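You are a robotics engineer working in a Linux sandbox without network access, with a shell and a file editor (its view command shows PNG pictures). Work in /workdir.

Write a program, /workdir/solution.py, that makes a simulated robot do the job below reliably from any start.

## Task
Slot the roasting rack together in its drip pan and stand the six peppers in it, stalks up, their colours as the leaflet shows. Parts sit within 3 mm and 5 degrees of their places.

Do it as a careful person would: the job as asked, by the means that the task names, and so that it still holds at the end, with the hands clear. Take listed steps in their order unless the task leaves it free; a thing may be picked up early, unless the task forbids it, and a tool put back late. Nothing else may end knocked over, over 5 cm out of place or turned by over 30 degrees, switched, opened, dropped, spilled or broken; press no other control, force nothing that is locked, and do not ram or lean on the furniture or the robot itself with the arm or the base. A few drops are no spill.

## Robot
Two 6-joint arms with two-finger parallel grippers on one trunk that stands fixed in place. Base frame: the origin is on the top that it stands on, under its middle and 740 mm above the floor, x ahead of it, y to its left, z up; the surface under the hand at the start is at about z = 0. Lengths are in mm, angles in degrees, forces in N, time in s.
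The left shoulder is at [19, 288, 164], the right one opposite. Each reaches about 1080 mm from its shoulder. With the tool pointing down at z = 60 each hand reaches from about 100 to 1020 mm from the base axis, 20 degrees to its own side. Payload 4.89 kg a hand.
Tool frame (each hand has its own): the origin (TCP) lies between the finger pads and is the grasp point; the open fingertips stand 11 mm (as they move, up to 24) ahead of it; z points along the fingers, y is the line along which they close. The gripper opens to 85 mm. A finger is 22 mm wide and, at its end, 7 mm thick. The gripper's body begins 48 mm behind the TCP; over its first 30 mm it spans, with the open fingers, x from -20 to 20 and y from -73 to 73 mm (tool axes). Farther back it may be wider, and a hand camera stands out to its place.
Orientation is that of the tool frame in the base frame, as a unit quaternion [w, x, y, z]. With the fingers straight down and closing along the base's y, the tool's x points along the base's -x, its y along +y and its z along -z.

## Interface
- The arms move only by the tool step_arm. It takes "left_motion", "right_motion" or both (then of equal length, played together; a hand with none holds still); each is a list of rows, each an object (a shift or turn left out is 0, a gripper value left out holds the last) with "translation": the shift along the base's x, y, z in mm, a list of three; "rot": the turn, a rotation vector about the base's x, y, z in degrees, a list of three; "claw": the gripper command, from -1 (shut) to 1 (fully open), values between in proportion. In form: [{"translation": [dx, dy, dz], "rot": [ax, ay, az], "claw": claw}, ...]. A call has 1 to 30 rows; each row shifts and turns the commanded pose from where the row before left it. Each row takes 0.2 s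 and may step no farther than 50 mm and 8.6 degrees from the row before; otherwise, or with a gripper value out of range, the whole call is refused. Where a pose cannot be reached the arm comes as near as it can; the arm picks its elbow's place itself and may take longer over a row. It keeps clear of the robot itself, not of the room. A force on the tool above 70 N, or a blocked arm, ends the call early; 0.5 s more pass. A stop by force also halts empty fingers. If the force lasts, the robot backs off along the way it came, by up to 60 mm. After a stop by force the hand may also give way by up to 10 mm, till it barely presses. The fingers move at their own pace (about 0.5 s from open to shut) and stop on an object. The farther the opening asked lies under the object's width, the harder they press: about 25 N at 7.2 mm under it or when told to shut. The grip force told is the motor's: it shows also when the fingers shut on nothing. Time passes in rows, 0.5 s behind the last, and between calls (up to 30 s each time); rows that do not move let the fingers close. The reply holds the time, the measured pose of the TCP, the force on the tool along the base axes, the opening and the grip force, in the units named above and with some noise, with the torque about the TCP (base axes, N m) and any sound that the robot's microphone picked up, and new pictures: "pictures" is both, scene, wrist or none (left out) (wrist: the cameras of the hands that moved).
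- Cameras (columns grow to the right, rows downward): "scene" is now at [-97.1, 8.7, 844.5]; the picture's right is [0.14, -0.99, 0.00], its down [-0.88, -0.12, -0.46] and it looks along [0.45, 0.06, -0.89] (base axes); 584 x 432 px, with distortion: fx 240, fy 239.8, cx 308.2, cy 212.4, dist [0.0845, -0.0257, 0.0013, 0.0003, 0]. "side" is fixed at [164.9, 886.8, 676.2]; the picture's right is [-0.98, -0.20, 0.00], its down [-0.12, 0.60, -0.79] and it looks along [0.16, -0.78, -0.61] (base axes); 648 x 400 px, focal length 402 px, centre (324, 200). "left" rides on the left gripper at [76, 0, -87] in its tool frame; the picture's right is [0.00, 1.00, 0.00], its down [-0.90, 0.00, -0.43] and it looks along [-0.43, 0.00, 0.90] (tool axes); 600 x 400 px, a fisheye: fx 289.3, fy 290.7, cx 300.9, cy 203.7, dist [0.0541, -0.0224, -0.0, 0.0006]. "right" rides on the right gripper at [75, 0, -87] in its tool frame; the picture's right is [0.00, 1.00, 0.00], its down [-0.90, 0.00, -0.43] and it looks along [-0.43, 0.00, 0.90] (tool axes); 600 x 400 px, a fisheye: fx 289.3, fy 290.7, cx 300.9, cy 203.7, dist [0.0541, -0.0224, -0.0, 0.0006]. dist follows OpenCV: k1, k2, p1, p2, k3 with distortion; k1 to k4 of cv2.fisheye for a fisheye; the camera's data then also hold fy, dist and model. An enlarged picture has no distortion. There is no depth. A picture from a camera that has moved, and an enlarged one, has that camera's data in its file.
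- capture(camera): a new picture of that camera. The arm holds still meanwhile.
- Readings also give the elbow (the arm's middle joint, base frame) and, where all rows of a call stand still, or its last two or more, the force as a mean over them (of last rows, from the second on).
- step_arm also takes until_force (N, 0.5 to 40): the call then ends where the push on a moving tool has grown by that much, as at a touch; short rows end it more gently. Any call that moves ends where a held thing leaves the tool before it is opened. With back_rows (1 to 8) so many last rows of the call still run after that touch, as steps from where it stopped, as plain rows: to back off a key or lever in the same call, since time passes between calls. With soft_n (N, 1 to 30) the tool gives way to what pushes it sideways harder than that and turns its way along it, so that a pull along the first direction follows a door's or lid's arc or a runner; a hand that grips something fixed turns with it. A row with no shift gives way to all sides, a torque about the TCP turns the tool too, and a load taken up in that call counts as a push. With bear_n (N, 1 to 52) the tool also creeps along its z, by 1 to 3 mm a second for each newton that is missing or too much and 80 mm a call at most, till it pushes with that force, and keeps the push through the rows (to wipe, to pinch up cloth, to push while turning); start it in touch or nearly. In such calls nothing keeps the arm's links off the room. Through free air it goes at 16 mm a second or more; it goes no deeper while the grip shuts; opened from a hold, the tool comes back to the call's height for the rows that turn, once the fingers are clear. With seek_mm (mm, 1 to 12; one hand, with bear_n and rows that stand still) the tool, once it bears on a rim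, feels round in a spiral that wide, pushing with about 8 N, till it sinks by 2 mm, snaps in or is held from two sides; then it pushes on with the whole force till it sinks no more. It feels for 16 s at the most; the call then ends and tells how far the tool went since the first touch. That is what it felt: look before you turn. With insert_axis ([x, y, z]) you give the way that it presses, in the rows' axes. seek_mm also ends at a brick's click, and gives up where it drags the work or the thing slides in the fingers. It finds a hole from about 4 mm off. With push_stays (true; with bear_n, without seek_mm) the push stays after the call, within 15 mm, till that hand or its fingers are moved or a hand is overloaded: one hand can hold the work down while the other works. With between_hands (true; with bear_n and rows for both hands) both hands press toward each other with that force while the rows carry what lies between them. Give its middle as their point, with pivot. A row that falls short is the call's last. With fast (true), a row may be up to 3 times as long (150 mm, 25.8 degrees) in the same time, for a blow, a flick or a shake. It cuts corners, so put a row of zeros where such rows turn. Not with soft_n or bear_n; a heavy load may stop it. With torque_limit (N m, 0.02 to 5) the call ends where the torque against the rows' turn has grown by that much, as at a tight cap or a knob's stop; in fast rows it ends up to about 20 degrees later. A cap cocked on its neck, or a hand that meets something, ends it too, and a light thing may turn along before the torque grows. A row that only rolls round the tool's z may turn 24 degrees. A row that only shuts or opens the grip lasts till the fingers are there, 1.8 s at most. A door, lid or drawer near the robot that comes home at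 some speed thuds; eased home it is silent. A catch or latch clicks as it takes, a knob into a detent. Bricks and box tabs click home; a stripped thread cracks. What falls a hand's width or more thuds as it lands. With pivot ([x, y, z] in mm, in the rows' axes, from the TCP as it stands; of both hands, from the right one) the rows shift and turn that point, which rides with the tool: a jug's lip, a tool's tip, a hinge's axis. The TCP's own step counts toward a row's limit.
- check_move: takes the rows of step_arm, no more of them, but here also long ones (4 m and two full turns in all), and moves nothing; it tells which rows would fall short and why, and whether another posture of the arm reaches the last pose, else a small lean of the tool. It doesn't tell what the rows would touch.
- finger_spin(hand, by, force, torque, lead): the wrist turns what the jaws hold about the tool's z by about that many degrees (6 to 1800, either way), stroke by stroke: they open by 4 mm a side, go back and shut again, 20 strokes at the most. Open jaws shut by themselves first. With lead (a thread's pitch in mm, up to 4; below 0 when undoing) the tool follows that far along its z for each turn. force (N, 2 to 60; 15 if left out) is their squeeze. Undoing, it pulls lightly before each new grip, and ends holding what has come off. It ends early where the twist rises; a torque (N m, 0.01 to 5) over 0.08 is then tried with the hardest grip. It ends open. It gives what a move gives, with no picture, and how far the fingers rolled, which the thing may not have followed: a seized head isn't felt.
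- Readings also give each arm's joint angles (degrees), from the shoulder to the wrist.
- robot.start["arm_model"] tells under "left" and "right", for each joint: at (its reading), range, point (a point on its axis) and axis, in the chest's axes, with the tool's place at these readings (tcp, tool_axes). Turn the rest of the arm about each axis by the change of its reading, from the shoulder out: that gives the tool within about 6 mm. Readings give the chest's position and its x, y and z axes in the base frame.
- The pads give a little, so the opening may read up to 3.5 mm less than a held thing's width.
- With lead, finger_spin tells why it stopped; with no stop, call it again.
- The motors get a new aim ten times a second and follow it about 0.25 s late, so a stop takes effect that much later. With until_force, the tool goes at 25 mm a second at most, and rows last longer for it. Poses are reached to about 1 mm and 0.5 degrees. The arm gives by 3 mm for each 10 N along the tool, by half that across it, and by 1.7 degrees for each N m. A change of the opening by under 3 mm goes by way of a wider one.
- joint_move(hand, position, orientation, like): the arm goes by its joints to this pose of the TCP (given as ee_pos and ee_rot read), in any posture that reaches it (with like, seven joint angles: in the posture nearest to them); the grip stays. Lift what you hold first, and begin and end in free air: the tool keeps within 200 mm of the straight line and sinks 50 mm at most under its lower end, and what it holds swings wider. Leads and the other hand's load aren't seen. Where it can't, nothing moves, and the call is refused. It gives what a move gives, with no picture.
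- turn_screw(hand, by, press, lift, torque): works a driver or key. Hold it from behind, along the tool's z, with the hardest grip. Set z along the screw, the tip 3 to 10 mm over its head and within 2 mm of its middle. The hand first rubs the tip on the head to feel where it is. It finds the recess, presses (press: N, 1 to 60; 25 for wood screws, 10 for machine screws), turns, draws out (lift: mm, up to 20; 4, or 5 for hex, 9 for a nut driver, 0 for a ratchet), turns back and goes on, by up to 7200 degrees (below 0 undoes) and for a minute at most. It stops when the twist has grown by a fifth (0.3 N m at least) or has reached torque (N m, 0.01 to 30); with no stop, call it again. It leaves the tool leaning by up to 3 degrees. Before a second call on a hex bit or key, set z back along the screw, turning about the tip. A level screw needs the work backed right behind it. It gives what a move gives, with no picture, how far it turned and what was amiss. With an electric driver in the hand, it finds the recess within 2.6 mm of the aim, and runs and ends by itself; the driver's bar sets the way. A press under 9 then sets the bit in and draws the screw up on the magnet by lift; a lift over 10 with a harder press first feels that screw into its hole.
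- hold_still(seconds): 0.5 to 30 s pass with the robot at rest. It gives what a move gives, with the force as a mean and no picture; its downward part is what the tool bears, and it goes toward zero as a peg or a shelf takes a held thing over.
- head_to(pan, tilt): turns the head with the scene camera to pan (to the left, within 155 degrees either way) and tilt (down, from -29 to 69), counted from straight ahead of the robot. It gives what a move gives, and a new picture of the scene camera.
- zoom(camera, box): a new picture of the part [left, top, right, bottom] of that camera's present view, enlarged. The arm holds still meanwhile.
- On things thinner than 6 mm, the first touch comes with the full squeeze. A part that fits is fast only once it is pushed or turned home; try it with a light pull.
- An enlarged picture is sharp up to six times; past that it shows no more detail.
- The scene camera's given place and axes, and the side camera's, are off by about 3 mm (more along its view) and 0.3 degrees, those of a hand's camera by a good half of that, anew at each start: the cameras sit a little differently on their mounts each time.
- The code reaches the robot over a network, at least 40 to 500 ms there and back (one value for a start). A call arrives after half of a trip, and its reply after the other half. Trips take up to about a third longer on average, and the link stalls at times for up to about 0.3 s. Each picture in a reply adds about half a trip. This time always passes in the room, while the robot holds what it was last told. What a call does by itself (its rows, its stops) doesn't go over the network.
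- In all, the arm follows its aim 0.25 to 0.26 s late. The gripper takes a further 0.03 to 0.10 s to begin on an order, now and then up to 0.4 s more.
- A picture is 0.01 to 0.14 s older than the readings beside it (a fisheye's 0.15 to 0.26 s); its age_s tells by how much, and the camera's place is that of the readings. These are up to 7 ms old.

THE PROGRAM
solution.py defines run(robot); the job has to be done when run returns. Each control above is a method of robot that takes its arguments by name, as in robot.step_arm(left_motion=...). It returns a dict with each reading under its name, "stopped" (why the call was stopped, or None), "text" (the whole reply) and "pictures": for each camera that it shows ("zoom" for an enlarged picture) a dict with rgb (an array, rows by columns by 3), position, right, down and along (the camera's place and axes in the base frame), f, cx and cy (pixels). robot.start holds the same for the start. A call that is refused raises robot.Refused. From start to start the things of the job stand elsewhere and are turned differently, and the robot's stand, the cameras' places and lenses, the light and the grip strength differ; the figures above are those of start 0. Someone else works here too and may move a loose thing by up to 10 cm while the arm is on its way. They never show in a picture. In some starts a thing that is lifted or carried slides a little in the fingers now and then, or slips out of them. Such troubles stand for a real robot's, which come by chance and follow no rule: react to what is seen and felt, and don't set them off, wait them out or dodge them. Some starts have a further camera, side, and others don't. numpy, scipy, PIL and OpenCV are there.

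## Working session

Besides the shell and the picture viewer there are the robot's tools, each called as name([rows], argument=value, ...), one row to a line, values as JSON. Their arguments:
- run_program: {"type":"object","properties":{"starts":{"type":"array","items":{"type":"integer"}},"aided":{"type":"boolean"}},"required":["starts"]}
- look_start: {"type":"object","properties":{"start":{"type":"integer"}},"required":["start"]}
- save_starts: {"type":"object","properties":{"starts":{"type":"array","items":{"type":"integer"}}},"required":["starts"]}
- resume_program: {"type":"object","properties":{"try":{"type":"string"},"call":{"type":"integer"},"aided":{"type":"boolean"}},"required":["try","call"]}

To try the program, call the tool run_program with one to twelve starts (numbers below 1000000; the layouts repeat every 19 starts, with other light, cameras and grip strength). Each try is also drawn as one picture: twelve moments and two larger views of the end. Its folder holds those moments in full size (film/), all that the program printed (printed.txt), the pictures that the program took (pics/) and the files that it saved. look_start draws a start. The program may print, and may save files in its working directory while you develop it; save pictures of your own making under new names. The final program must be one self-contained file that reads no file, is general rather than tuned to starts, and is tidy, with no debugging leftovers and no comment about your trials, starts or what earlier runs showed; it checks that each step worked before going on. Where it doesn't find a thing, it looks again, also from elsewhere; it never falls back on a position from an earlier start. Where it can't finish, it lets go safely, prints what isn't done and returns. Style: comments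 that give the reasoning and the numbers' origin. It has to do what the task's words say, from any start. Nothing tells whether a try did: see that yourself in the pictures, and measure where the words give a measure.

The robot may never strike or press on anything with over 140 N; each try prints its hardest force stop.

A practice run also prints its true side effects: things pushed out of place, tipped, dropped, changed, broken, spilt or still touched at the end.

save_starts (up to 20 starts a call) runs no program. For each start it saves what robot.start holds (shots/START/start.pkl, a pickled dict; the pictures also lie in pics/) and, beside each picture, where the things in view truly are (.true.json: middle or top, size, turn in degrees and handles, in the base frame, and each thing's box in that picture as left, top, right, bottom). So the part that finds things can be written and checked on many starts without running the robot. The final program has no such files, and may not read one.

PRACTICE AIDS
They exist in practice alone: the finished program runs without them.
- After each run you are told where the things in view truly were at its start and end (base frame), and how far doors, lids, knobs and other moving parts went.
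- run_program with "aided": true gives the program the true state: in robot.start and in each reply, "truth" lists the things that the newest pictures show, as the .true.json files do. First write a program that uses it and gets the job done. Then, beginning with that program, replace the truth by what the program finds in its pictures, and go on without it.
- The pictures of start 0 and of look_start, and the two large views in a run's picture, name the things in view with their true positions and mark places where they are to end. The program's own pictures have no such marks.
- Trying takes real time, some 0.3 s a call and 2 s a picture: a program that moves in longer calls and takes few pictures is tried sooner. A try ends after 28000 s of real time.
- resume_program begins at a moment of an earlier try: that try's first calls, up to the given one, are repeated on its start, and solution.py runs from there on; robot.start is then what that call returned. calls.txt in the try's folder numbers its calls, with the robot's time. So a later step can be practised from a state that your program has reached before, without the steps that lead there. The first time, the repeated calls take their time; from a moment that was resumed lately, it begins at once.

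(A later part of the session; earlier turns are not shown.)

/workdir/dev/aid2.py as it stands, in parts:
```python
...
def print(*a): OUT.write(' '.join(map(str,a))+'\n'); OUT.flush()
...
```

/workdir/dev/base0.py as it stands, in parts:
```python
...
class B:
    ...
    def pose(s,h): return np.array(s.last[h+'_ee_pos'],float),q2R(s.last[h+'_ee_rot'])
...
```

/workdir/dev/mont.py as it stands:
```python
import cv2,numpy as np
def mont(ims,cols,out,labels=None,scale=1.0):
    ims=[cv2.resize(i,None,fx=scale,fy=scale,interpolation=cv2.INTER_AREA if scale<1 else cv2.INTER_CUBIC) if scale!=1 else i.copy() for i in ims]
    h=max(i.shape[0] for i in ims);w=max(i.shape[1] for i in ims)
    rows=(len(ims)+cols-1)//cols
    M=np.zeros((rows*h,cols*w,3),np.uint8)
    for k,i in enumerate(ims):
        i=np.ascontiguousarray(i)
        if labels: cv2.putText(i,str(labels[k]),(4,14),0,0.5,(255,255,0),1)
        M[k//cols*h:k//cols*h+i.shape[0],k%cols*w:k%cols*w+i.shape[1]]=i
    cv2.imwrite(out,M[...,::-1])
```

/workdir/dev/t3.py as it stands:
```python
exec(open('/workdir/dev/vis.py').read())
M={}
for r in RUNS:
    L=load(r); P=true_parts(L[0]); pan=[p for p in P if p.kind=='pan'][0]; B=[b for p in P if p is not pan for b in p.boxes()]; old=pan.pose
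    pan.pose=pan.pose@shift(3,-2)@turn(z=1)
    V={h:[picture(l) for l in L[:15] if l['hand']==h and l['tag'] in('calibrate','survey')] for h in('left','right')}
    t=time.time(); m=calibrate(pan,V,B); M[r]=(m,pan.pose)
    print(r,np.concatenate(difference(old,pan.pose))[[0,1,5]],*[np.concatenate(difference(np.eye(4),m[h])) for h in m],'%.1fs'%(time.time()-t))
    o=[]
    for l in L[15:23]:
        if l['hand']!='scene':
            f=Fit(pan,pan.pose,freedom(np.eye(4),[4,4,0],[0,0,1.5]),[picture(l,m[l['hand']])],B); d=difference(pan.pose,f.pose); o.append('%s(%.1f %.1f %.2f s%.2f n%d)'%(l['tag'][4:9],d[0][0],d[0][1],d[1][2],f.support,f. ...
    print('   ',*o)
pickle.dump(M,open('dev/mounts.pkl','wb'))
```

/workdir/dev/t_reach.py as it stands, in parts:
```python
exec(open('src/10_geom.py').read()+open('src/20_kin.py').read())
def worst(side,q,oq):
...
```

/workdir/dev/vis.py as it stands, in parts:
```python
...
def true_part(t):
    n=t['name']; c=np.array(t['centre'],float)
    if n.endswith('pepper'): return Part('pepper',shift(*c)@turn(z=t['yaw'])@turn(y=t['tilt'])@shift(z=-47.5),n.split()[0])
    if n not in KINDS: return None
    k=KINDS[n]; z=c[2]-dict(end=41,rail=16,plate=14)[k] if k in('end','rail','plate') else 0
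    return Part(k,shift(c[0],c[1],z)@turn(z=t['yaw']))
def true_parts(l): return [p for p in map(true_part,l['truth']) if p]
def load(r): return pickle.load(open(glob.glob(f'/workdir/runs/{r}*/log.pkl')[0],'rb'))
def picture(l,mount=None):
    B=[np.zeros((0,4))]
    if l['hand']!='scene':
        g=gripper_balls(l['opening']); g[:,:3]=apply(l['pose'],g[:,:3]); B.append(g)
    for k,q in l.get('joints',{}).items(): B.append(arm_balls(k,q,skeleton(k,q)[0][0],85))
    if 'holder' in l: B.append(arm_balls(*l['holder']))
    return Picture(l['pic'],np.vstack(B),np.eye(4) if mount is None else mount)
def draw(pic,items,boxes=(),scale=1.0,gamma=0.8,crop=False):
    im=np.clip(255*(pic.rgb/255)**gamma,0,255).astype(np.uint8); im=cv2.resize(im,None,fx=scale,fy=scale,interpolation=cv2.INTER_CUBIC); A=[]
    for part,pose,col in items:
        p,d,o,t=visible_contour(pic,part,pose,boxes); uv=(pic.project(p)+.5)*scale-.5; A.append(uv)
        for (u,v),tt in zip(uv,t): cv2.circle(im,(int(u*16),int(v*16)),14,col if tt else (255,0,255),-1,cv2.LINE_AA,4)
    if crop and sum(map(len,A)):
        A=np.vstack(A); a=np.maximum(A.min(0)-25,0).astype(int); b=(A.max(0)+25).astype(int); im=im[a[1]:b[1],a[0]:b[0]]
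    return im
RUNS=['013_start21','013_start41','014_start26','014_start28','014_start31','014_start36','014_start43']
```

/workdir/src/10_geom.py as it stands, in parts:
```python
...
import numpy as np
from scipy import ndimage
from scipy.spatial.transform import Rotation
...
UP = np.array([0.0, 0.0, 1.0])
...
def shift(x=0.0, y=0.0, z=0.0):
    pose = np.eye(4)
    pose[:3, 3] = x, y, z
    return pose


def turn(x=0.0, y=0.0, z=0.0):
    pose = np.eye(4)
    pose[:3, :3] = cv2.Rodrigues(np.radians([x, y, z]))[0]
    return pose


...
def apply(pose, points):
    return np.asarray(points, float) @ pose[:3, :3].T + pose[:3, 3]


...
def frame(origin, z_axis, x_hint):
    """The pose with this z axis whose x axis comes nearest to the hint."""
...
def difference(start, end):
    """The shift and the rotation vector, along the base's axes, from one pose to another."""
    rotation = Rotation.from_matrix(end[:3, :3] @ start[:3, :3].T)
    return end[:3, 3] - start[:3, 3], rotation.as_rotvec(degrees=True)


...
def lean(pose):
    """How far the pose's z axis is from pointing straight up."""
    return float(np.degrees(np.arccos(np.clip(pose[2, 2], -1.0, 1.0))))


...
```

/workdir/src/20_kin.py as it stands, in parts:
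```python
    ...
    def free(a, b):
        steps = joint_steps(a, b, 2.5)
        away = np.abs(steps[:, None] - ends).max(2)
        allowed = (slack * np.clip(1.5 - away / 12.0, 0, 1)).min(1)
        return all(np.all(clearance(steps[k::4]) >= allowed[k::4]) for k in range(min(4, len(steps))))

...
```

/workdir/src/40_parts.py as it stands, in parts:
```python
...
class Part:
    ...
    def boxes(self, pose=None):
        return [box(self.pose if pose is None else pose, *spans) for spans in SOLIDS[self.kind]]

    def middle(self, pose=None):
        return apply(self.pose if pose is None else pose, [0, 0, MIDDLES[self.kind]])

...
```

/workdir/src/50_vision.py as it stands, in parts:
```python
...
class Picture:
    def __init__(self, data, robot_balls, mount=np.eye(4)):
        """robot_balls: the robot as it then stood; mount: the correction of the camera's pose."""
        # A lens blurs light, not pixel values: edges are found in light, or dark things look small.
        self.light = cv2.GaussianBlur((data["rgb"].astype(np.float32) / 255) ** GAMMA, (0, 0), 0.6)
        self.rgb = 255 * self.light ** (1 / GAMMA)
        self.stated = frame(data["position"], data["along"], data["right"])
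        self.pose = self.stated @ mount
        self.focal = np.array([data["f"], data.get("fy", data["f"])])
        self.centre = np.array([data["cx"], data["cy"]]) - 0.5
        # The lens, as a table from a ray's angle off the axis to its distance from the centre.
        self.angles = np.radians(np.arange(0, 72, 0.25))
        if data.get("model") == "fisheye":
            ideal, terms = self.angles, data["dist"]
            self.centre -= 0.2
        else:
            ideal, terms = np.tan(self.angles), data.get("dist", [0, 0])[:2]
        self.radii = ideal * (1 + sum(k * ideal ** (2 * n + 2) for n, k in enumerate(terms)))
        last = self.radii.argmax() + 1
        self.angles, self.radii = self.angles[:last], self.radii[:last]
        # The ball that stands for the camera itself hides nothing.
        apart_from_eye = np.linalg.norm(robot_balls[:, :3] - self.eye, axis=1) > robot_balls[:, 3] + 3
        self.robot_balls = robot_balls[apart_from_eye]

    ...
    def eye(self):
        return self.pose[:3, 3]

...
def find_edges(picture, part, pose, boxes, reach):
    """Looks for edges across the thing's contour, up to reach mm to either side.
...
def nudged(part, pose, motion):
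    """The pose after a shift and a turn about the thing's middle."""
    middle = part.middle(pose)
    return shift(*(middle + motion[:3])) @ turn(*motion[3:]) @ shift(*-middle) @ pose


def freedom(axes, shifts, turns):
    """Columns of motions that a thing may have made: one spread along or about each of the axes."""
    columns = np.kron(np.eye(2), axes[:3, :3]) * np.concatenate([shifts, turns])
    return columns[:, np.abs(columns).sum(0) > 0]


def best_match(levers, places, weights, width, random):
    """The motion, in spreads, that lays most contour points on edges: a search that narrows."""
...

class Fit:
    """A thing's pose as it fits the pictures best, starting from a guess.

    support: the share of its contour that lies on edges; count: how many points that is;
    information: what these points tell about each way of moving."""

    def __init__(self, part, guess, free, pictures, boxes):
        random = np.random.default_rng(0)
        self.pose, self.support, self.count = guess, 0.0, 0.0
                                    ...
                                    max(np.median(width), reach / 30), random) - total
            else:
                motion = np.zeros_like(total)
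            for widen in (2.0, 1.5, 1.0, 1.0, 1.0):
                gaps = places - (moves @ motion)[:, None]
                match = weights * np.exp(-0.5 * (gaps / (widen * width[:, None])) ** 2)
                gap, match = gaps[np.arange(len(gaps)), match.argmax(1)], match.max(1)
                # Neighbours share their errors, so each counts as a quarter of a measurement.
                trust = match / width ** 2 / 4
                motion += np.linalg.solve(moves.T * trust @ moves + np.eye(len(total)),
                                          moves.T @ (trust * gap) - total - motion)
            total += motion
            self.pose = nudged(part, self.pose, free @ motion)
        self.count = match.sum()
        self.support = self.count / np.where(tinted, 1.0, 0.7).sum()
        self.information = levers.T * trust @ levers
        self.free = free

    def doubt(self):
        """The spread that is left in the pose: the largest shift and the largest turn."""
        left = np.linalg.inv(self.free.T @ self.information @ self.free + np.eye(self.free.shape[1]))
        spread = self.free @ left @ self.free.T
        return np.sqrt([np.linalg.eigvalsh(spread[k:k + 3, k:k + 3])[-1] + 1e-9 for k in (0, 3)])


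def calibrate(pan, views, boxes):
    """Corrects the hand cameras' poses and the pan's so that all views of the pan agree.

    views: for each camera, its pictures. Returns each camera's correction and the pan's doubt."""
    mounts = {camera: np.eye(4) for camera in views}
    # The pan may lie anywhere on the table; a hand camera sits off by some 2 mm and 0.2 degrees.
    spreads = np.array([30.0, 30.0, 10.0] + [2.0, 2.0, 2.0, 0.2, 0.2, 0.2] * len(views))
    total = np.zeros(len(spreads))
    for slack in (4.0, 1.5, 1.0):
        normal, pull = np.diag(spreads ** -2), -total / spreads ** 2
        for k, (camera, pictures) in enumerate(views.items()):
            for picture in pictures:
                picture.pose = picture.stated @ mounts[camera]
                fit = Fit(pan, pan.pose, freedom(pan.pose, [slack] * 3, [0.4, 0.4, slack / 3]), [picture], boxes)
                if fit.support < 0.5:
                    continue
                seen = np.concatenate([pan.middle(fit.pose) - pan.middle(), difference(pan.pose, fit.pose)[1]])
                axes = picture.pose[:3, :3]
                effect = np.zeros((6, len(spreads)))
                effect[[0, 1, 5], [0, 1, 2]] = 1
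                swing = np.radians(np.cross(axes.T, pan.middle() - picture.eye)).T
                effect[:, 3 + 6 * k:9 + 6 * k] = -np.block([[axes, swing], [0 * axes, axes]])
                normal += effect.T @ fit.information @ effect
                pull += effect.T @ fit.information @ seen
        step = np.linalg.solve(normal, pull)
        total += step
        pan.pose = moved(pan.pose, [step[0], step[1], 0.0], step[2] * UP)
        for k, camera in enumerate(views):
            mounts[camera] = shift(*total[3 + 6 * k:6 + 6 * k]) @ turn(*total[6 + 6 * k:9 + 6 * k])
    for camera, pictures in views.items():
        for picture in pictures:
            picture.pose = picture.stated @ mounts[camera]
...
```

```bash
cd /workdir && python3 - <<'E'
s=open('src/50_vision.py').read()
s=s.replace('''        self.information = levers.T * trust @ levers
''','''        self.information = levers.T * trust @ levers
        self.pull = levers.T @ (trust * (gap + moves @ previous - moves @ motion))
''')
s=s.replace('''                trust = match / width ** 2 / 4
''','''                trust = match / width ** 2 / 4
                previous = motion.copy()
''')
s=s.replace('''                motion += np.linalg.solve(moves.T * trust @ moves + np.eye(len(total)),
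                                          moves.T @ (trust * gap) - total - motion)
''','''                motion += np.linalg.solve(moves.T * trust @ moves + np.eye(len(total)),
                                          moves.T @ (trust * gap) - total - motion)
''')
s=s.replace("pull += effect.T @ fit.information @ seen","pull += effect.T @ (fit.information @ seen + fit.pull)")
open('src/50_vision.py','w').write(s)
E
python3 dev/t3.py
```

```text
013_start21 [ 0.2   0.31 -0.04] [ 0.37  0.6  -0.79  0.03 -0.02  0.19] [ 1.95 -1.08  1.48  0.03 -0.04 -0.11] 3.0s
    pre(0.0 1.2 -0.02 s0.78 n86) lifte(0.1 0.9 -0.03 s0.80 n97) hover(0.0 0.5 0.07 s0.78 n121) obser(-0.2 -0.0 0.07 s0.74 n56) obser(-0.1 0.5 0.04 s0.72 n53) left(-0.3 0.2 0.06 s0.75 n131) left (0.0 0.6 0.03 s0.72 n56)
013_start41 [ 0.18 -0.33  0.23] [ 1.39 -0.47 -0.6   0.09 -0.11  0.08] [-0.52 -0.31 -0.62  0.15 -0.22  0.01] 2.2s
    pre(-0.0 0.5 0.01 s0.85 n87) lifte(0.1 -0.2 0.02 s0.85 n79) hover(-0.1 -0.3 0.10 s0.81 n133) obser(-0.4 -1.3 0.06 s0.67 n42) obser(-0.4 -0.7 -0.08 s0.63 n40) left(-0.2 -0.3 0.12 s0.79 n123) left (-0.4 -0.7 -0.03 s0.68 n43)
014_start26 [-0.44 -0.34  0.02] [ 0.84  1.41  0.05  0.22 -0.17 -0.01] [-0.86 -1.33  1.11  0.12  0.    0.24] 2.2s
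    pre(0.6 0.5 -0.03 s0.87 n79) lifte(0.7 0.1 -0.01 s0.87 n41) hover(0.2 0.4 -0.04 s0.74 n114) obser(-0.3 0.4 0.04 s0.48 n39) obser(7.4 0.8 0.04 s0.56 n41) left(-0.2 0.0 0.00 s0.69 n109) left (-0.8 0.4 0.07 s0.51 n40)
014_start28 [ 0.07 -0.88 -0.4 ] [ 0.25  0.3  -0.72  0.13 -0.09 -0.02] [ 1.28 -0.26  1.63  0.01 -0.07 -0.1 ] 2.6s
    pre(-0.0 0.3 -0.06 s0.71 n38) lifte(-0.4 -0.1 0.03 s0.65 n46) hover(-0.1 0.7 -0.06 s0.73 n102) obser(0.3 -0.1 -0.10 s0.64 n66) obser(0.2 0.0 -0.12 s0.64 n67) left(-0.0 0.5 -0.10 s0.70 n109) left (0.4 0.0 -0.11 s0.81 n86)
014_start31 [ 0.35  0.42 -0.34] [ 2.37  0.49 -4.84 -0.03 -0.13  0.02] [ 1.53  0.01  4.64  0.17 -0.04 -0.2 ] 2.6s
    pre(-0.5 -0.2 0.03 s0.74 n13) lifte(-0.4 -0.1 -0.05 s0.79 n22) hover(-0.2 -0.3 -0.01 s0.65 n103) obser(-0.3 1.0 -0.09 s0.68 n112) obser(0.4 1.3 -0.12 s0.66 n110) left(-0.1 -0.5 -0.02 s0.59 n94) left (0.5 1.4 -0.09 s0.80 n133)
014_start36 [ 0.43 -0.31 -0.05] [ 1.5  -0.08  3.03  0.14 -0.09  0.06] [-0.67 -0.33 -2.02 -0.03  0.01 -0.13] 3.1s
    pre(-0.4 -0.2 -0.02 s0.85 n47) lifte(-0.6 0.0 -0.10 s0.83 n40) hover(-0.5 -0.1 -0.09 s0.69 n98) obser(1.2 0.1 -0.07 s0.47 n44) obser(-5.4 -2.8 -0.06 s0.54 n45) left(-0.2 -0.5 -0.08 s0.57 n82) left (0.9 0.1 -0.01 s0.52 n46)
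014_start43 [0.91 0.29 0.1 ] [ 1.94 -0.53  3.13  0.15 -0.27 -0.07] [ 1.51  0.74 -0.46  0.13 -0.03  0.09] 3.1s
    pre(-0.1 0.5 -0.11 s0.79 n98) lifte(0.1 0.3 -0.13 s0.78 n61) hover(-0.3 0.1 -0.04 s0.79 n110) obser(-0.7 2.8 0.12 s0.51 n90) obser(-0.6 2.2 0.12 s0.52 n93) left(0.0 0.1 -0.06 s0.79 n144) left (-0.6 2.2 0.13 s0.72 n129)
```

```bash
cd /workdir && cat > dev/t4.py <<'E'
exec(open('/workdir/dev/vis.py').read())
M=pickle.load(open('dev/mounts.pkl','rb'))
ims=[];lab=[]
for r,mm in (('014_start43',[0.76,-0.38,-0.85,-0.11,0.08,0.02]),('013_start41',[-0.5,-0.62,-0.51,0.07,-0.2,-0.02])):
    L=load(r); P=true_parts(L[0]); pan=[p for p in P if p.kind=='pan'][0]; m,pan.pose=M[r]; B=[b for p in P if p is not pan for b in p.boxes()]
    l=L[19]; print(l['hand'],l['pic']['position'],l['pic']['along'],pan.pose[:3,3])
    for mt in (m[l['hand']],shift(*mm[:3])@turn(*mm[3:])):
            pic=picture(l,mt); held=Part('end',l['part'])
            f=Fit(pan,pan.pose,freedom(np.eye(4),[4,4,0],[0,0,1.5]),[pic],B+held.boxes()); d=difference(pan.pose,f.pose)
            lab.append('%s(%.1f %.1f %.2f s%.2f n%d)'%(r[-2:],d[0][0],d[0][1],d[1][2],f.support,f.count)); print(f.doubt())
            ims.append(draw(pic,[(pan,pan.pose,(0,255,0))],B,1.4))
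mont(ims[:2],2,'/tmp/m.png',lab); print(lab)
E
python3 dev/t4.py
```

```text
right [ 289.7 -151.   273.8] [-0.1   0.6  -0.79] [248.91 156.29   0.  ]
[0.68 0.1 ]
[0.66 0.1 ]
left [415.4 443.2 275.5] [-0.19 -0.75 -0.63] [321.18 164.67   0.  ]
[0.5  0.21]
[0.52 0.25]
['43(-0.7 2.8 0.13 s0.66 n90)', '43(-0.6 1.2 0.08 s0.69 n96)', '41(-0.4 -1.3 0.06 s0.77 n42)', '41(-2.0 -6.0 0.38 s0.70 n38)']
```

View /tmp/m.png

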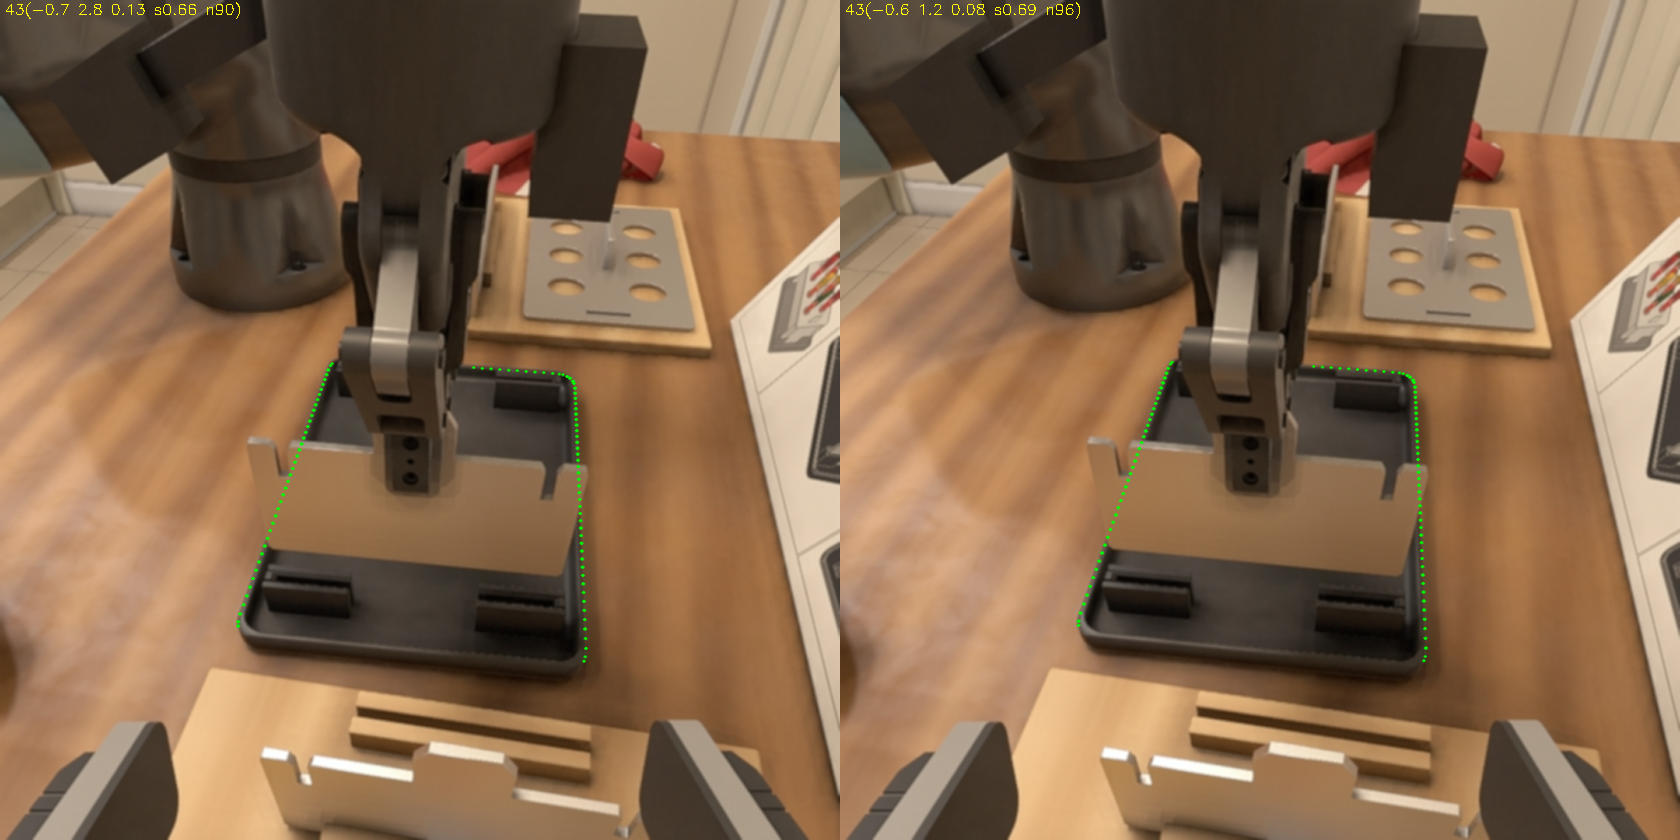

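```bash
cd /workdir && python3 - <<'E'
s=open('src/50_vision.py').read()
a=s.index('class Fit:'); b=s.index('def calibrate(')
s=s[:a]+'''def camera_effect(picture, middle):
    """How a thing seems to move when the camera shifts along and turns about its own axes."""
    axes = picture.pose[:3, :3]
    swing = np.radians(np.cross(axes.T, middle - picture.eye)).T
    return -np.block([[axes, swing], [0 * axes, axes]])


class Fit:
    """A thing's pose as it fits the pictures best, starting from a guess.

    support: the share of its contour that lies on edges; count: how many points that is;
    spread: the covariance that is left in its shift and turn."""

    def __init__(self, part, guess, free, pictures, boxes):
        random = np.random.default_rng(0)
        self.pose, self.support, self.count, self.spread = guess, 0.0, 0.0, free @ free.T
        radius = max(np.linalg.norm(half) for _, half in part.boxes(guess))
        reach = min(2.5 * (np.abs(free[:3]).max() + np.radians(np.abs(free[3:]).max()) * radius / 2), 35)
        # The unknowns, in spreads: the thing's motions, then each picture's own error.
        own = free.shape[1]
        total = np.zeros(own + 6 * len(pictures))
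        for stage in range(4):
            found = [find_edges(p, part, self.pose, boxes, reach if stage < 2 else 2.5) for p in pictures]
            levers, places, weights, pixel, tinted = map(np.concatenate, zip(*found))
            if len(levers) < 12:
                return
            width = np.hypot(0.35, 0.6 * pixel)  # the shapes are good to about a third of a mm
            moves = np.hstack([levers @ free, linalg.block_diag(*[
                edges[0] @ camera_effect(p, part.middle(self.pose)) * p.slack
                for p, edges in zip(pictures, found)])])
            places = places + (moves[:, :own] @ total[:own])[:, None]  # counted from the guess
            before = total[:own].copy()
            if stage < 2:
                pick = slice(None, None, 1 + len(levers) // 400)
                total[:own] = best_match(moves[pick, :own], places[pick], weights[pick],
                                         max(np.median(width), reach / 30), random)
                total[own:] = 0.0
            for widen in (2.0, 1.5, 1.0, 1.0, 1.0):
                match = weights * np.exp(-0.5 * ((places - (moves @ total)[:, None]) / (widen * width[:, None])) ** 2)
                place, match = places[np.arange(len(places)), match.argmax(1)], match.max(1)
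                trust = match / width ** 2 / 4  # neighbours share their errors: four count as one
                normal = moves.T * trust @ moves + np.eye(len(total))
                total = np.linalg.solve(normal, moves.T @ (trust * place))
            self.pose = nudged(part, self.pose, free @ (total[:own] - before))
        self.count = match.sum()
        self.support = self.count / np.where(tinted, 1.0, 0.7).sum()
        self.spread = free @ np.linalg.inv(normal)[:own, :own] @ free.T
        self.information = levers.T * trust @ levers
        self.pull = levers.T @ (trust * (place - moves[:, :own] @ total[:own]))

    def doubt(self):
        """The largest spread of a shift and that of a turn."""
        return np.sqrt([np.linalg.eigvalsh(self.spread[k:k + 3, k:k + 3])[-1] + 1e-9 for k in (0, 3)])


'''+s[b:]
s=s.replace('''                axes = picture.pose[:3, :3]
                effect = np.zeros((6, len(spreads)))
                effect[[0, 1, 5], [0, 1, 2]] = 1
                swing = np.radians(np.cross(axes.T, pan.middle() - picture.eye)).T
                effect[:, 3 + 6 * k:9 + 6 * k] = -np.block([[axes, swing], [0 * axes, axes]])
''','''                effect = np.zeros((6, len(spreads)))
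                effect[[0, 1, 5], [0, 1, 2]] = 1
                effect[:, 3 + 6 * k:9 + 6 * k] = camera_effect(picture, pan.middle())
''')
s=s.replace('''        self.pose = self.stated @ mount
''','''        self.pose = self.stated @ mount
        self.slack = np.repeat([0.4, 0.07], 3)
''')
open('src/50_vision.py','w').write(s)
s=open('src/10_geom.py').read().replace('from scipy import ndimage','from scipy import linalg, ndimage'); open('src/10_geom.py','w').write(s)
E
python3 dev/t3.py | grep -v pre; cat > dev/t6.py <<'E'
exec(open('/workdir/dev/vis.py').read())
M=pickle.load(open('dev/mounts.pkl','rb'))
rng=np.random.default_rng(0); kinds=sys.argv[1].split(','); ims=[];lab=[]
for r in RUNS:
    L=load(r); P=true_parts(L[0]); m=M[r][0]; o=[]
    for p in P:
        if p.kind not in kinds: continue
        B=[b for q in P if q is not p for b in q.boxes()]
        pics=[picture(l,m[l['hand']]) for l in L[:15] if l['tag']=='survey' and l['hand']==('left' if p.pose[1,3]>100 else 'right')]
        g=nudged(p,p.pose,rng.normal(size=6)*[3,3,0,0,0,2]); t=time.time()
        F=freedom(np.eye(4),[4,4,.7],[0,0,3]) if p.kind!='pepper' else freedom(frame([0,0,0],p.pose[:3,2],UP),[1.5,4,4],[5,2,0])
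        f=Fit(p,g,F,pics,B); d=p.middle(f.pose)-p.middle()
        o.append('%s %s %s s%.2f n%d %s|'%(p.kind[:3],d.round(1),(difference(p.pose,f.pose)[1][2]).round(1),f.support,f.count,f.doubt()))
        if len(ims)<12:
            for pic in pics: ims.append(draw(pic,[(p,f.pose,(0,255,0))],B,3,crop=True)[:400,:600]); lab.append(r[-2:])
    print(r,*o,'%.1fs'%(time.time()-t))
mont(ims[:12],3,'/tmp/m.png',lab)
E
python3 dev/t6.py end,rail,plate
```

```text
013_start21 [ 0.2   0.31 -0.04] [ 0.38  0.6  -0.79  0.03 -0.02  0.19] [ 1.94 -1.08  1.48  0.03 -0.04 -0.11] 2.8s
013_start41 [ 0.18 -0.32  0.23] [ 1.39 -0.46 -0.6   0.09 -0.11  0.08] [-0.53 -0.31 -0.62  0.15 -0.22  0.01] 2.6s
014_start26 [-0.45 -0.34  0.02] [ 0.81  1.41  0.03  0.22 -0.16 -0.01] [-0.86 -1.33  1.11  0.12  0.    0.24] 2.5s
014_start28 [ 0.07 -0.88 -0.4 ] [ 0.26  0.32 -0.72  0.13 -0.09 -0.02] [ 1.28 -0.27  1.63  0.01 -0.07 -0.1 ] 2.5s
014_start31 [ 0.35  0.42 -0.35] [ 2.36  0.48 -4.84 -0.03 -0.13  0.02] [ 1.52 -0.01  4.64  0.17 -0.04 -0.2 ] 2.5s
014_start36 [ 0.43 -0.31 -0.05] [ 1.48 -0.08  3.03  0.14 -0.09  0.06] [-0.67 -0.33 -2.02 -0.03  0.01 -0.13] 3.0s
014_start43 [0.9  0.29 0.1 ] [ 1.94 -0.51  3.13  0.16 -0.27 -0.07] [ 1.51  0.74 -0.46  0.13 -0.03  0.09] 2.1s
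013_start21 end [ 0.3 -0.1 -0.2] -0.0 s0.70 n248 [0.72 0.18]| rai [-0.1  0.4 -0.5] 0.3 s0.58 n167 [0.69 0.18]| end [-0.2  0.1 -0.2] -0.1 s0.69 n226 [0.74 0.17]| rai [-0.2  0.1 -0.4] 0.3 s0.66 n185 [0.67 0.15]| pla [ 0.  -0.5  0. ] 0.3 s0.83 n790 [0.43 0.1 ]| 0.4s
013_start41 end [-0.1 -1.5 -0.3] -0.2 s0.69 n243 [0.68 0.18]| rai [-0.1 -0.3 -0.5] 0.0 s0.62 n170 [0.64 0.16]| end [-0.1 -1.4 -0.3] -0.1 s0.69 n216 [0.68 0.17]| rai [-0.1  0.3 -0.6] 0.0 s0.79 n177 [0.59 0.15]| pla [ 1.8 -1.3 -0.5] -0.0 s0.47 n283 [0.56 0.19]| 0.2s
014_start26 end [-0.7 -0.7 -0.1] -0.1 s0.67 n209 [0.68 0.17]| rai [ 0.1 -0.  -0.3] -0.3 s0.69 n188 [0.65 0.15]| end [-0.6 -0.6 -0.1] 0.0 s0.67 n204 [0.68 0.16]| rai [-0.4  0.6 -0.3] -0.4 s0.70 n192 [0.61 0.14]| pla [-0.4 -0.3  0.1] -0.3 s0.83 n787 [0.42 0.1 ]| 0.3s
014_start28 end [ 0.6 -0.8 -0.3] 0.0 s0.69 n243 [0.68 0.18]| rai [ 0.1 -0.6 -0.5] 0.0 s0.60 n165 [0.63 0.16]| end [ 0.6 -0.8 -0.3] -0.0 s0.69 n216 [0.68 0.17]| rai [-0.  -0.6 -0.5] 0.0 s0.79 n178 [0.59 0.15]| pla [-0.3 -0.7  0.3] -0.4 s0.82 n745 [0.42 0.1 ]| 0.3s
014_start31 end [ 0.8  0.5 -0.1] -0.0 s0.71 n254 [0.72 0.18]| rai [-0.   0.1 -0.5] 0.0 s0.50 n145 [0.7  0.19]| end [ 0.9  0.7 -0.1] -0.0 s0.71 n235 [0.74 0.17]| rai [ 0.1  0.3 -0.5] 0.1 s0.56 n155 [0.68 0.16]| pla [-0.2  0.3 -0.2] -0.3 s0.80 n607 [0.45 0.11]| 0.3s
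014_start36 end [ 0.9 -0.1 -0.3] 0.1 s0.67 n208 [0.69 0.17]| rai [ 0.9 -0.9 -0.5] -0.4 s0.67 n184 [0.64 0.15]| end [ 1.  -0.1 -0.3] 0.0 s0.66 n202 [0.68 0.16]| rai [ 0.4 -0.  -0.5] -0.5 s0.69 n190 [0.59 0.14]| pla [ 0.  -0.3 -0.1] -0.4 s0.84 n794 [0.42 0.09]| 0.4s
014_start43 end [ 0.9 -0.5 -0.2] -0.0 s0.67 n239 [0.72 0.19]| rai [ 0.9  0.7 -0.6] -0.1 s0.58 n168 [0.67 0.17]| end [ 1.  -0.3 -0.2] -0.0 s0.67 n223 [0.75 0.17]| rai [ 0.9  0.1 -0.5] -0.1 s0.67 n183 [0.64 0.15]| pla [ 0.2  0.4 -0.1] -0.1 s0.82 n786 [0.42 0.1 ]| 0.3s
```

View /tmp/m.png

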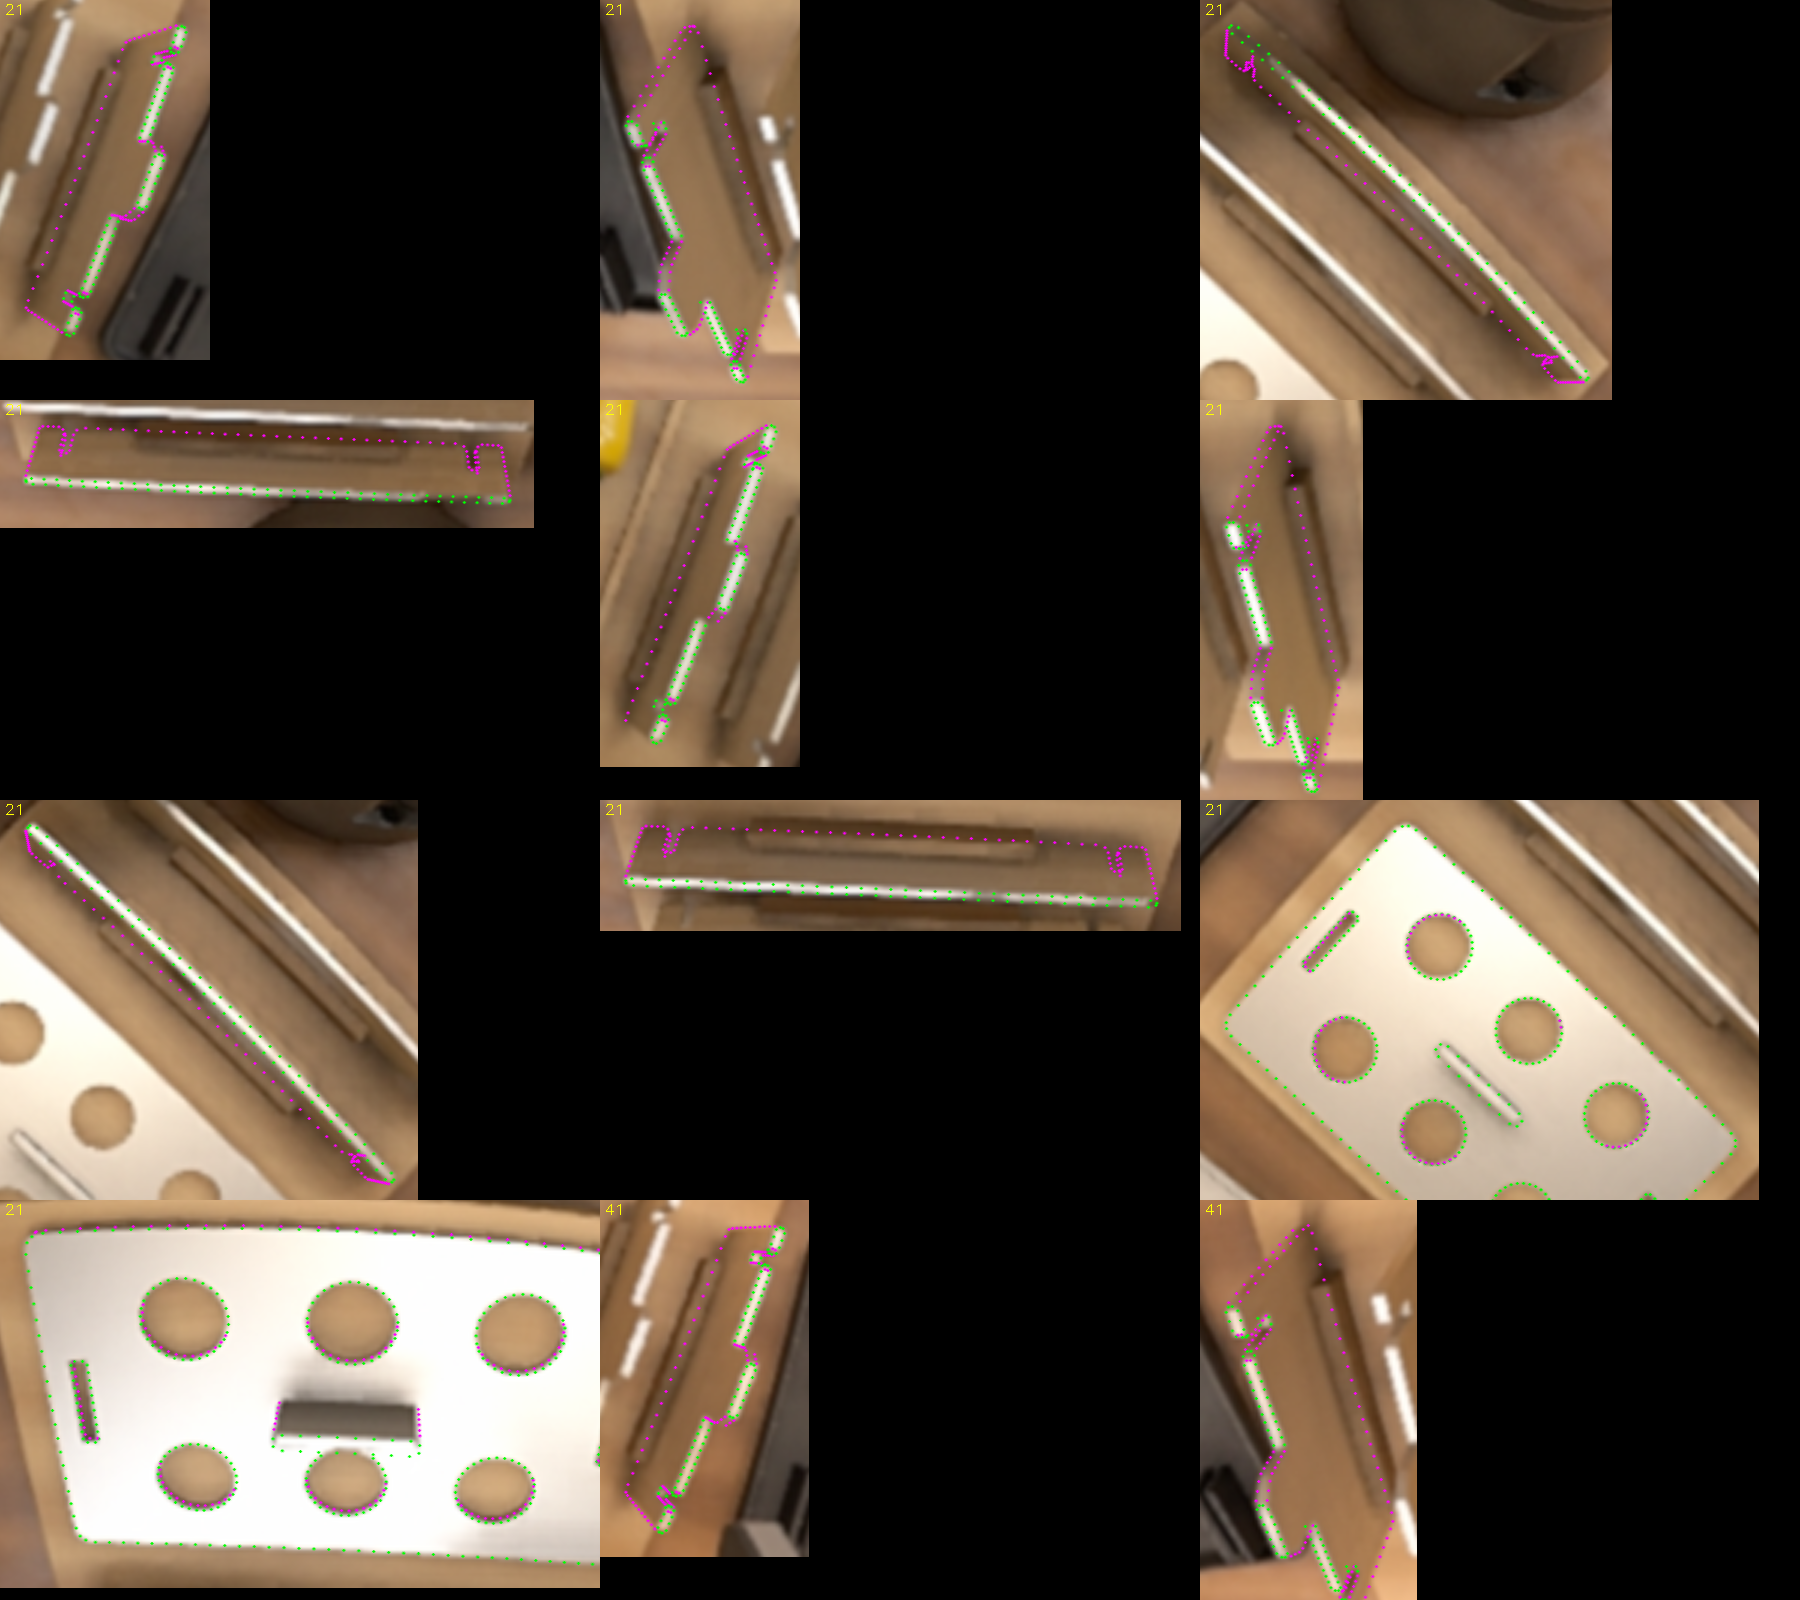

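```bash
cd /workdir && python3 dev/t6.py pepper | cut -c1-330; cat > dev/t7.py <<'E'
exec(open('/workdir/dev/vis.py').read())
M=pickle.load(open('dev/mounts.pkl','rb'))
ims=[];lab=[]
for r in RUNS:
    L=load(r); m=M[r][0]; o=[]
    for i,l in enumerate(L):
        if not l['tag'].endswith('observer'): continue
        name=l['tag'].split()[0]; p=Part(name,l['part']) if name in EDGES else Part('pepper',l['part'],name)
        P=true_parts(l); same=[q for q in P if q.kind==p.kind and q.colour==p.colour]
        T=[t for t in l['truth'] if true_part(t) and true_part(t).kind==p.kind]
        mid=apply(p.pose,[0,0,dict(end=41,rail=16,plate=14,pepper=47.5)[p.kind]])
        if not T: continue
        t=min(T,key=lambda t:np.linalg.norm(t['centre']-mid))
        B=[b for q in P if np.linalg.norm(q.middle()-p.middle())>25 or q.kind!=p.kind for b in q.boxes()]
        tool=l['holder'][2]; pics=[picture(l,m[l['hand']]),picture(L[i-1],m[L[i-1]['hand']])]
        # slides and turns about the pinch
        F=freedom(tool,[6,.25 if name in EDGES else 1,6],[.3,5,.3] if name in EDGES else [3,6,3]); F[:3]+=np.radians(np.cross(F[3:].T,p.middle()-tool[:3,3])).T
        f=Fit(p,p.pose,F,pics,B); c=apply(f.pose,[0,0,dict(end=41,rail=16,plate=14,pepper=47.5)[p.kind]])
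        o.append('%s slid %s err %s lean %.1f/%d s%.2f n%d %s'%(name,(t['centre']-mid).round(),(c-t['centre']).round(1),lean(f.pose),t['tilt'],f.support,f.count,f.doubt()))
        if np.linalg.norm(c-t['centre'])>2 or abs(lean(f.pose)-t['tilt'])>1.5:
            for pic in pics: ims.append(draw(pic,[(p,f.pose,(0,255,0))],B,1.5,crop=True)[:500,:600]); lab.append(r[-2:]+name)
    print(r,*o,sep='\n  ')
mont(ims[:12],4,'/tmp/m2.png',lab)
E
python3 dev/t7.py
```

```text
013_start21 pep [-0.2 -0.  -1.4] -0.3 s0.78 n131 [1.2  1.28]| pep [ 0.1  0.2 -0.8] -0.3 s0.71 n121 [1.4  0.97]| pep [-0.5  0.  -1. ] -0.4 s0.68 n114 [1.42 1.  ]| pep [-0.1  0.5 -1.1] -0.4 s0.57 n92 [1.08 1.65]| pep [-1.4  0.6 -0.7] -0.1 s0.66 n104 [1.15 1.59]| pep [-0.5  0.4 -1. ] 0.1 s0.78 n148 [1.18 1.07]| 0.2s
013_start41 pep [-0.6 -1.6 -1.3] -0.3 s0.81 n132 [1.19 1.35]| pep [-0.3 -1.2 -1. ] -0.2 s0.77 n148 [1.31 0.9 ]| pep [-0.3 -1.5 -1.4] -0.5 s0.77 n143 [1.33 1.03]| pep [-0.5 -1.  -1.3] -0.5 s0.61 n100 [1.1  1.63]| pep [-1.6 -1.2 -1.4] -0.2 s0.71 n125 [1.14 1.65]| pep [-0.1 -0.9 -0.4] -0.1 s0.83 n148 [1.11 1.25]| 0.2s
014_start26 pep [-0.9 -1.1 -1.4] -0.4 s0.79 n140 [1.2  1.37]| pep [ 0.  -0.7 -0.6] -0.6 s0.74 n136 [1.31 1.1 ]| pep [-0.9 -0.8 -0.8] 0.1 s0.70 n137 [1.39 1.04]| pep [-1.2 -0.2 -1. ] -0.0 s0.63 n100 [1.09 1.63]| pep [-2.3 -0.8 -1.3] -0.2 s0.66 n107 [1.25 1.77]| pep [-0.8 -0.6 -0.7] 0.1 s0.78 n141 [1.12 1.44]| 0.1s
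014_start28 pep [ 0.2 -0.8 -1.2] -0.2 s0.77 n128 [1.18 1.35]| pep [ 0.7 -0.9 -0.8] -0.2 s0.72 n138 [1.33 0.96]| pep [ 0.4 -1.  -1.6] -0.2 s0.71 n135 [1.33 1.03]| pep [ 0.2 -0.3 -1.5] -0.3 s0.57 n91 [1.1  1.64]| pep [-0.4 -0.2 -1.1] -0.3 s0.68 n115 [1.19 1.69]| pep [-0.1 -0.4 -1.7] 0.0 s0.77 n138 [1.11 1.29]| 0.1s
014_start31 pep [ 0.4  0.8 -1.7] -0.0 s0.78 n125 [1.23 1.22]| pep [ 0.6  0.9 -0.9] -0.2 s0.73 n123 [1.39 0.97]| pep [ 0.5  0.7 -1.3] -0.4 s0.74 n124 [1.41 0.98]| pep [ 0.5  1.3 -1.2] -0.5 s0.61 n98 [1.08 1.6 ]| pep [-0.6  1.6 -0.7] -0.1 s0.69 n111 [1.14 1.57]| pep [ 0.7  1.2 -0.8] 0.2 s0.79 n154 [1.16 1.03]| 0.1s
014_start36 pep [ 0.8 -0.3 -1.6] -0.3 s0.75 n130 [1.2  1.37]| pep [ 1.6 -0.2 -0.8] -0.5 s0.73 n133 [1.31 1.02]| pep [ 1.4 -0.3 -1.5] -0.1 s0.64 n117 [1.41 1.16]| pep [ 0.8  0.4 -1.4] -0.1 s0.64 n103 [1.09 1.63]| pep [-0.1  0.  -1.4] -0.0 s0.62 n102 [1.26 1.77]| pep [ 0.9  0.2 -1. ] 0.2 s0.78 n140 [1.13 1.37]| 0.1s
014_start43 pep [ 0.6 -0.3 -1.7] -0.2 s0.77 n122 [1.23 1.19]| pep [ 0.8 -0.1 -1. ] -0.5 s0.70 n119 [1.4  0.97]| pep [ 0.8 -0.4 -1.5] -0.2 s0.66 n111 [1.44 1.  ]| pep [ 0.8  0.2 -1.7] -0.5 s0.59 n96 [1.09 1.66]| pep [-0.4  0.3 -1. ] -0.2 s0.64 n102 [1.17 1.61]| pep [ 0.4  0.2 -1.3] 0.1 s0.78 n149 [1.17 1.08]| 0.1sTraceback (most recent call last):
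  File "/workdir/dev/t7.py", line 14, in <module>
    B=[b for q in P if np.linalg.norm(q.middle()-p.middle())>25 or q.kind!=p.kind for b in q.boxes()]
                                      ~~~~~~~~^^
  File "<string>", line 53, in middle
KeyError: 'rack board'
```

```bash
cd /workdir && sed -i 's/if np.linalg.norm(q.middle()-p.middle())>25 or q.kind!=p.kind for/if q.kind!=p.kind or np.linalg.norm(q.middle()-p.middle())>25 for/' dev/t7.py && python3 dev/t7.py
```

```text
013_start21
  end slid [-0.  0. -0.] err [ 0.2 -0.1 -0.7] lean 0.1/0 s0.64 n128 [0.61 0.35]
  end slid [-0. -0.  0.] err [ 0.2  0.3 -0.4] lean 0.2/0 s0.70 n164 [0.53 0.25]
  rail slid [ 0.  0. -0.] err [ 0.1 -0.2 -0.8] lean 0.3/0 s0.68 n137 [0.59 0.27]
  plate slid [-0.  0.  0.] err [-0.1 -0.2 -0.1] lean 0.3/0 s0.72 n544 [0.34 0.12]
  red slid [-0.  1. -0.] err [-0.2  0.3  0.6] lean 0.8/0 s0.70 n87 [0.59 2.44]
  red slid [ 0. -0. -1.] err [ 0.3  0.9 -0.3] lean 0.5/0 s0.65 n92 [0.8  2.66]
013_start41
  end slid [-0.  0.  1.] err [-0.2 -0.6 -1.1] lean 0.4/0 s0.67 n153 [0.53 0.26]
  end slid [-0. -0.  1.] err [-0.  -0.2 -1.6] lean 0.2/0 s0.69 n164 [0.52 0.25]
  rail slid [-1.  0. -0.] err [ 0.7 -0.5 -0.9] lean 0.5/0 s0.67 n140 [0.59 0.27]
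  rail slid [ 0.  1. -0.] err [-0.6 -0.6 -1. ] lean 0.4/1 s0.80 n156 [0.56 0.27]
014_start26
  end slid [ 0. -0. -7.] err [-0.4 -0.1 -0.3] lean 0.1/0 s0.77 n185 [0.53 0.23]
  end slid [-0.  0. -1.] err [ 0.4 -0.9 -0.1] lean 0.4/0 s0.67 n161 [0.52 0.25]
  rail slid [-1.  0. -0.] err [-0.4 -0.7 -0.7] lean 0.1/0 s0.71 n146 [0.59 0.27]
  rail slid [ 1. -0. -1.] err [-0.8 -0.1 -0.2] lean 0.2/0 s0.73 n149 [0.57 0.27]
  plate slid [0. 0. 0.] err [-1.   0.1  0.1] lean 0.3/0 s0.70 n525 [0.34 0.12]
  red slid [-0. -0. -2.] err [-1.4 -0.8  0.9] lean 0.6/0 s0.58 n85 [0.77 2.34]
  red slid [ 0. -0.  0.] err [-1.  -0.5 -0. ] lean 0.9/1 s0.63 n105 [0.82 2.54]
014_start28
  end slid [-0.  0. -0.] err [ 0.1 -0.2 -0.6] lean 0.2/0 s0.74 n174 [0.54 0.24]
  end slid [-0. -1.  0.] err [ 0.   0.4 -0.7] lean 0.3/0 s0.76 n178 [0.53 0.24]
  rail slid [-0.  0.  0.] err [ 0.5 -0.3 -0.9] lean 0.2/1 s0.69 n139 [0.59 0.27]
  rail slid [ 2. -2. -2.] err [0.6 0.4 0.1] lean 5.9/6 s0.68 n140 [0.58 0.27]
  plate slid [-0. -0.  0.] err [ 0.7 -0.3  0.4] lean 0.3/0 s0.67 n506 [0.34 0.12]
014_start31
  end slid [-0. -0.  0.] err [-0.3  1.6 -1.5] lean 0.0/0 s0.77 n181 [0.53 0.23]
  end slid [  0.  -1. -19.] err [-0.2  0.3 -1.2] lean 0.4/0 s0.74 n177 [0.59 0.25]
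  rail slid [ 0.  1. -0.] err [-0.1  0.1 -0. ] lean 0.5/0 s0.69 n148 [0.53 0.26]
  plate slid [0. 1. 0.] err [0.6 0.  0.2] lean 0.2/0 s0.71 n530 [0.34 0.12]
014_start36
  end slid [ 1. -0. -5.] err [-0.2 -0.1 -0.2] lean 0.2/0 s0.68 n159 [0.56 0.26]
  end slid [ 0.  0. -0.] err [ 0.1 -0.5 -1. ] lean 0.1/0 s0.76 n180 [0.52 0.24]
  rail slid [ 0.  0. -7.] err [ 0.4 -0.3 -1.1] lean 0.6/0 s0.68 n142 [0.59 0.27]
  plate slid [ 0. -0.  0.] err [-0.   0.4  0.3] lean 0.3/0 s0.68 n513 [0.34 0.12]
  red slid [ 0.  0. -1.] err [0.  0.6 0.6] lean 1.6/2 s0.73 n107 [0.61 2.43]
  red slid [ 0.  0. -1.] err [-0.1 -0.1 -0.1] lean 0.6/0 s0.69 n100 [0.53 2.64]
014_start43
  end slid [-1.  0. -0.] err [ 0.8  0.  -0.1] lean 0.2/0 s0.69 n160 [0.52 0.25]
  end slid [-0. -0.  0.] err [ 1.1  0.4 -1.1] lean 0.2/0 s0.64 n149 [0.52 0.26]
  rail slid [ 1. -0. -0.] err [-0.7  0.2 -1.5] lean 0.2/0 s0.73 n150 [0.59 0.27]
  plate slid [-0.  0.  0.] err [ 0.2 -0.3 -0.2] lean 0.1/0 s0.73 n549 [0.34 0.12]
  red slid [0. 0. 0.] err [ 0.5  0.7 -0.1] lean 0.7/1 s0.67 n73 [1.2  2.64]
```

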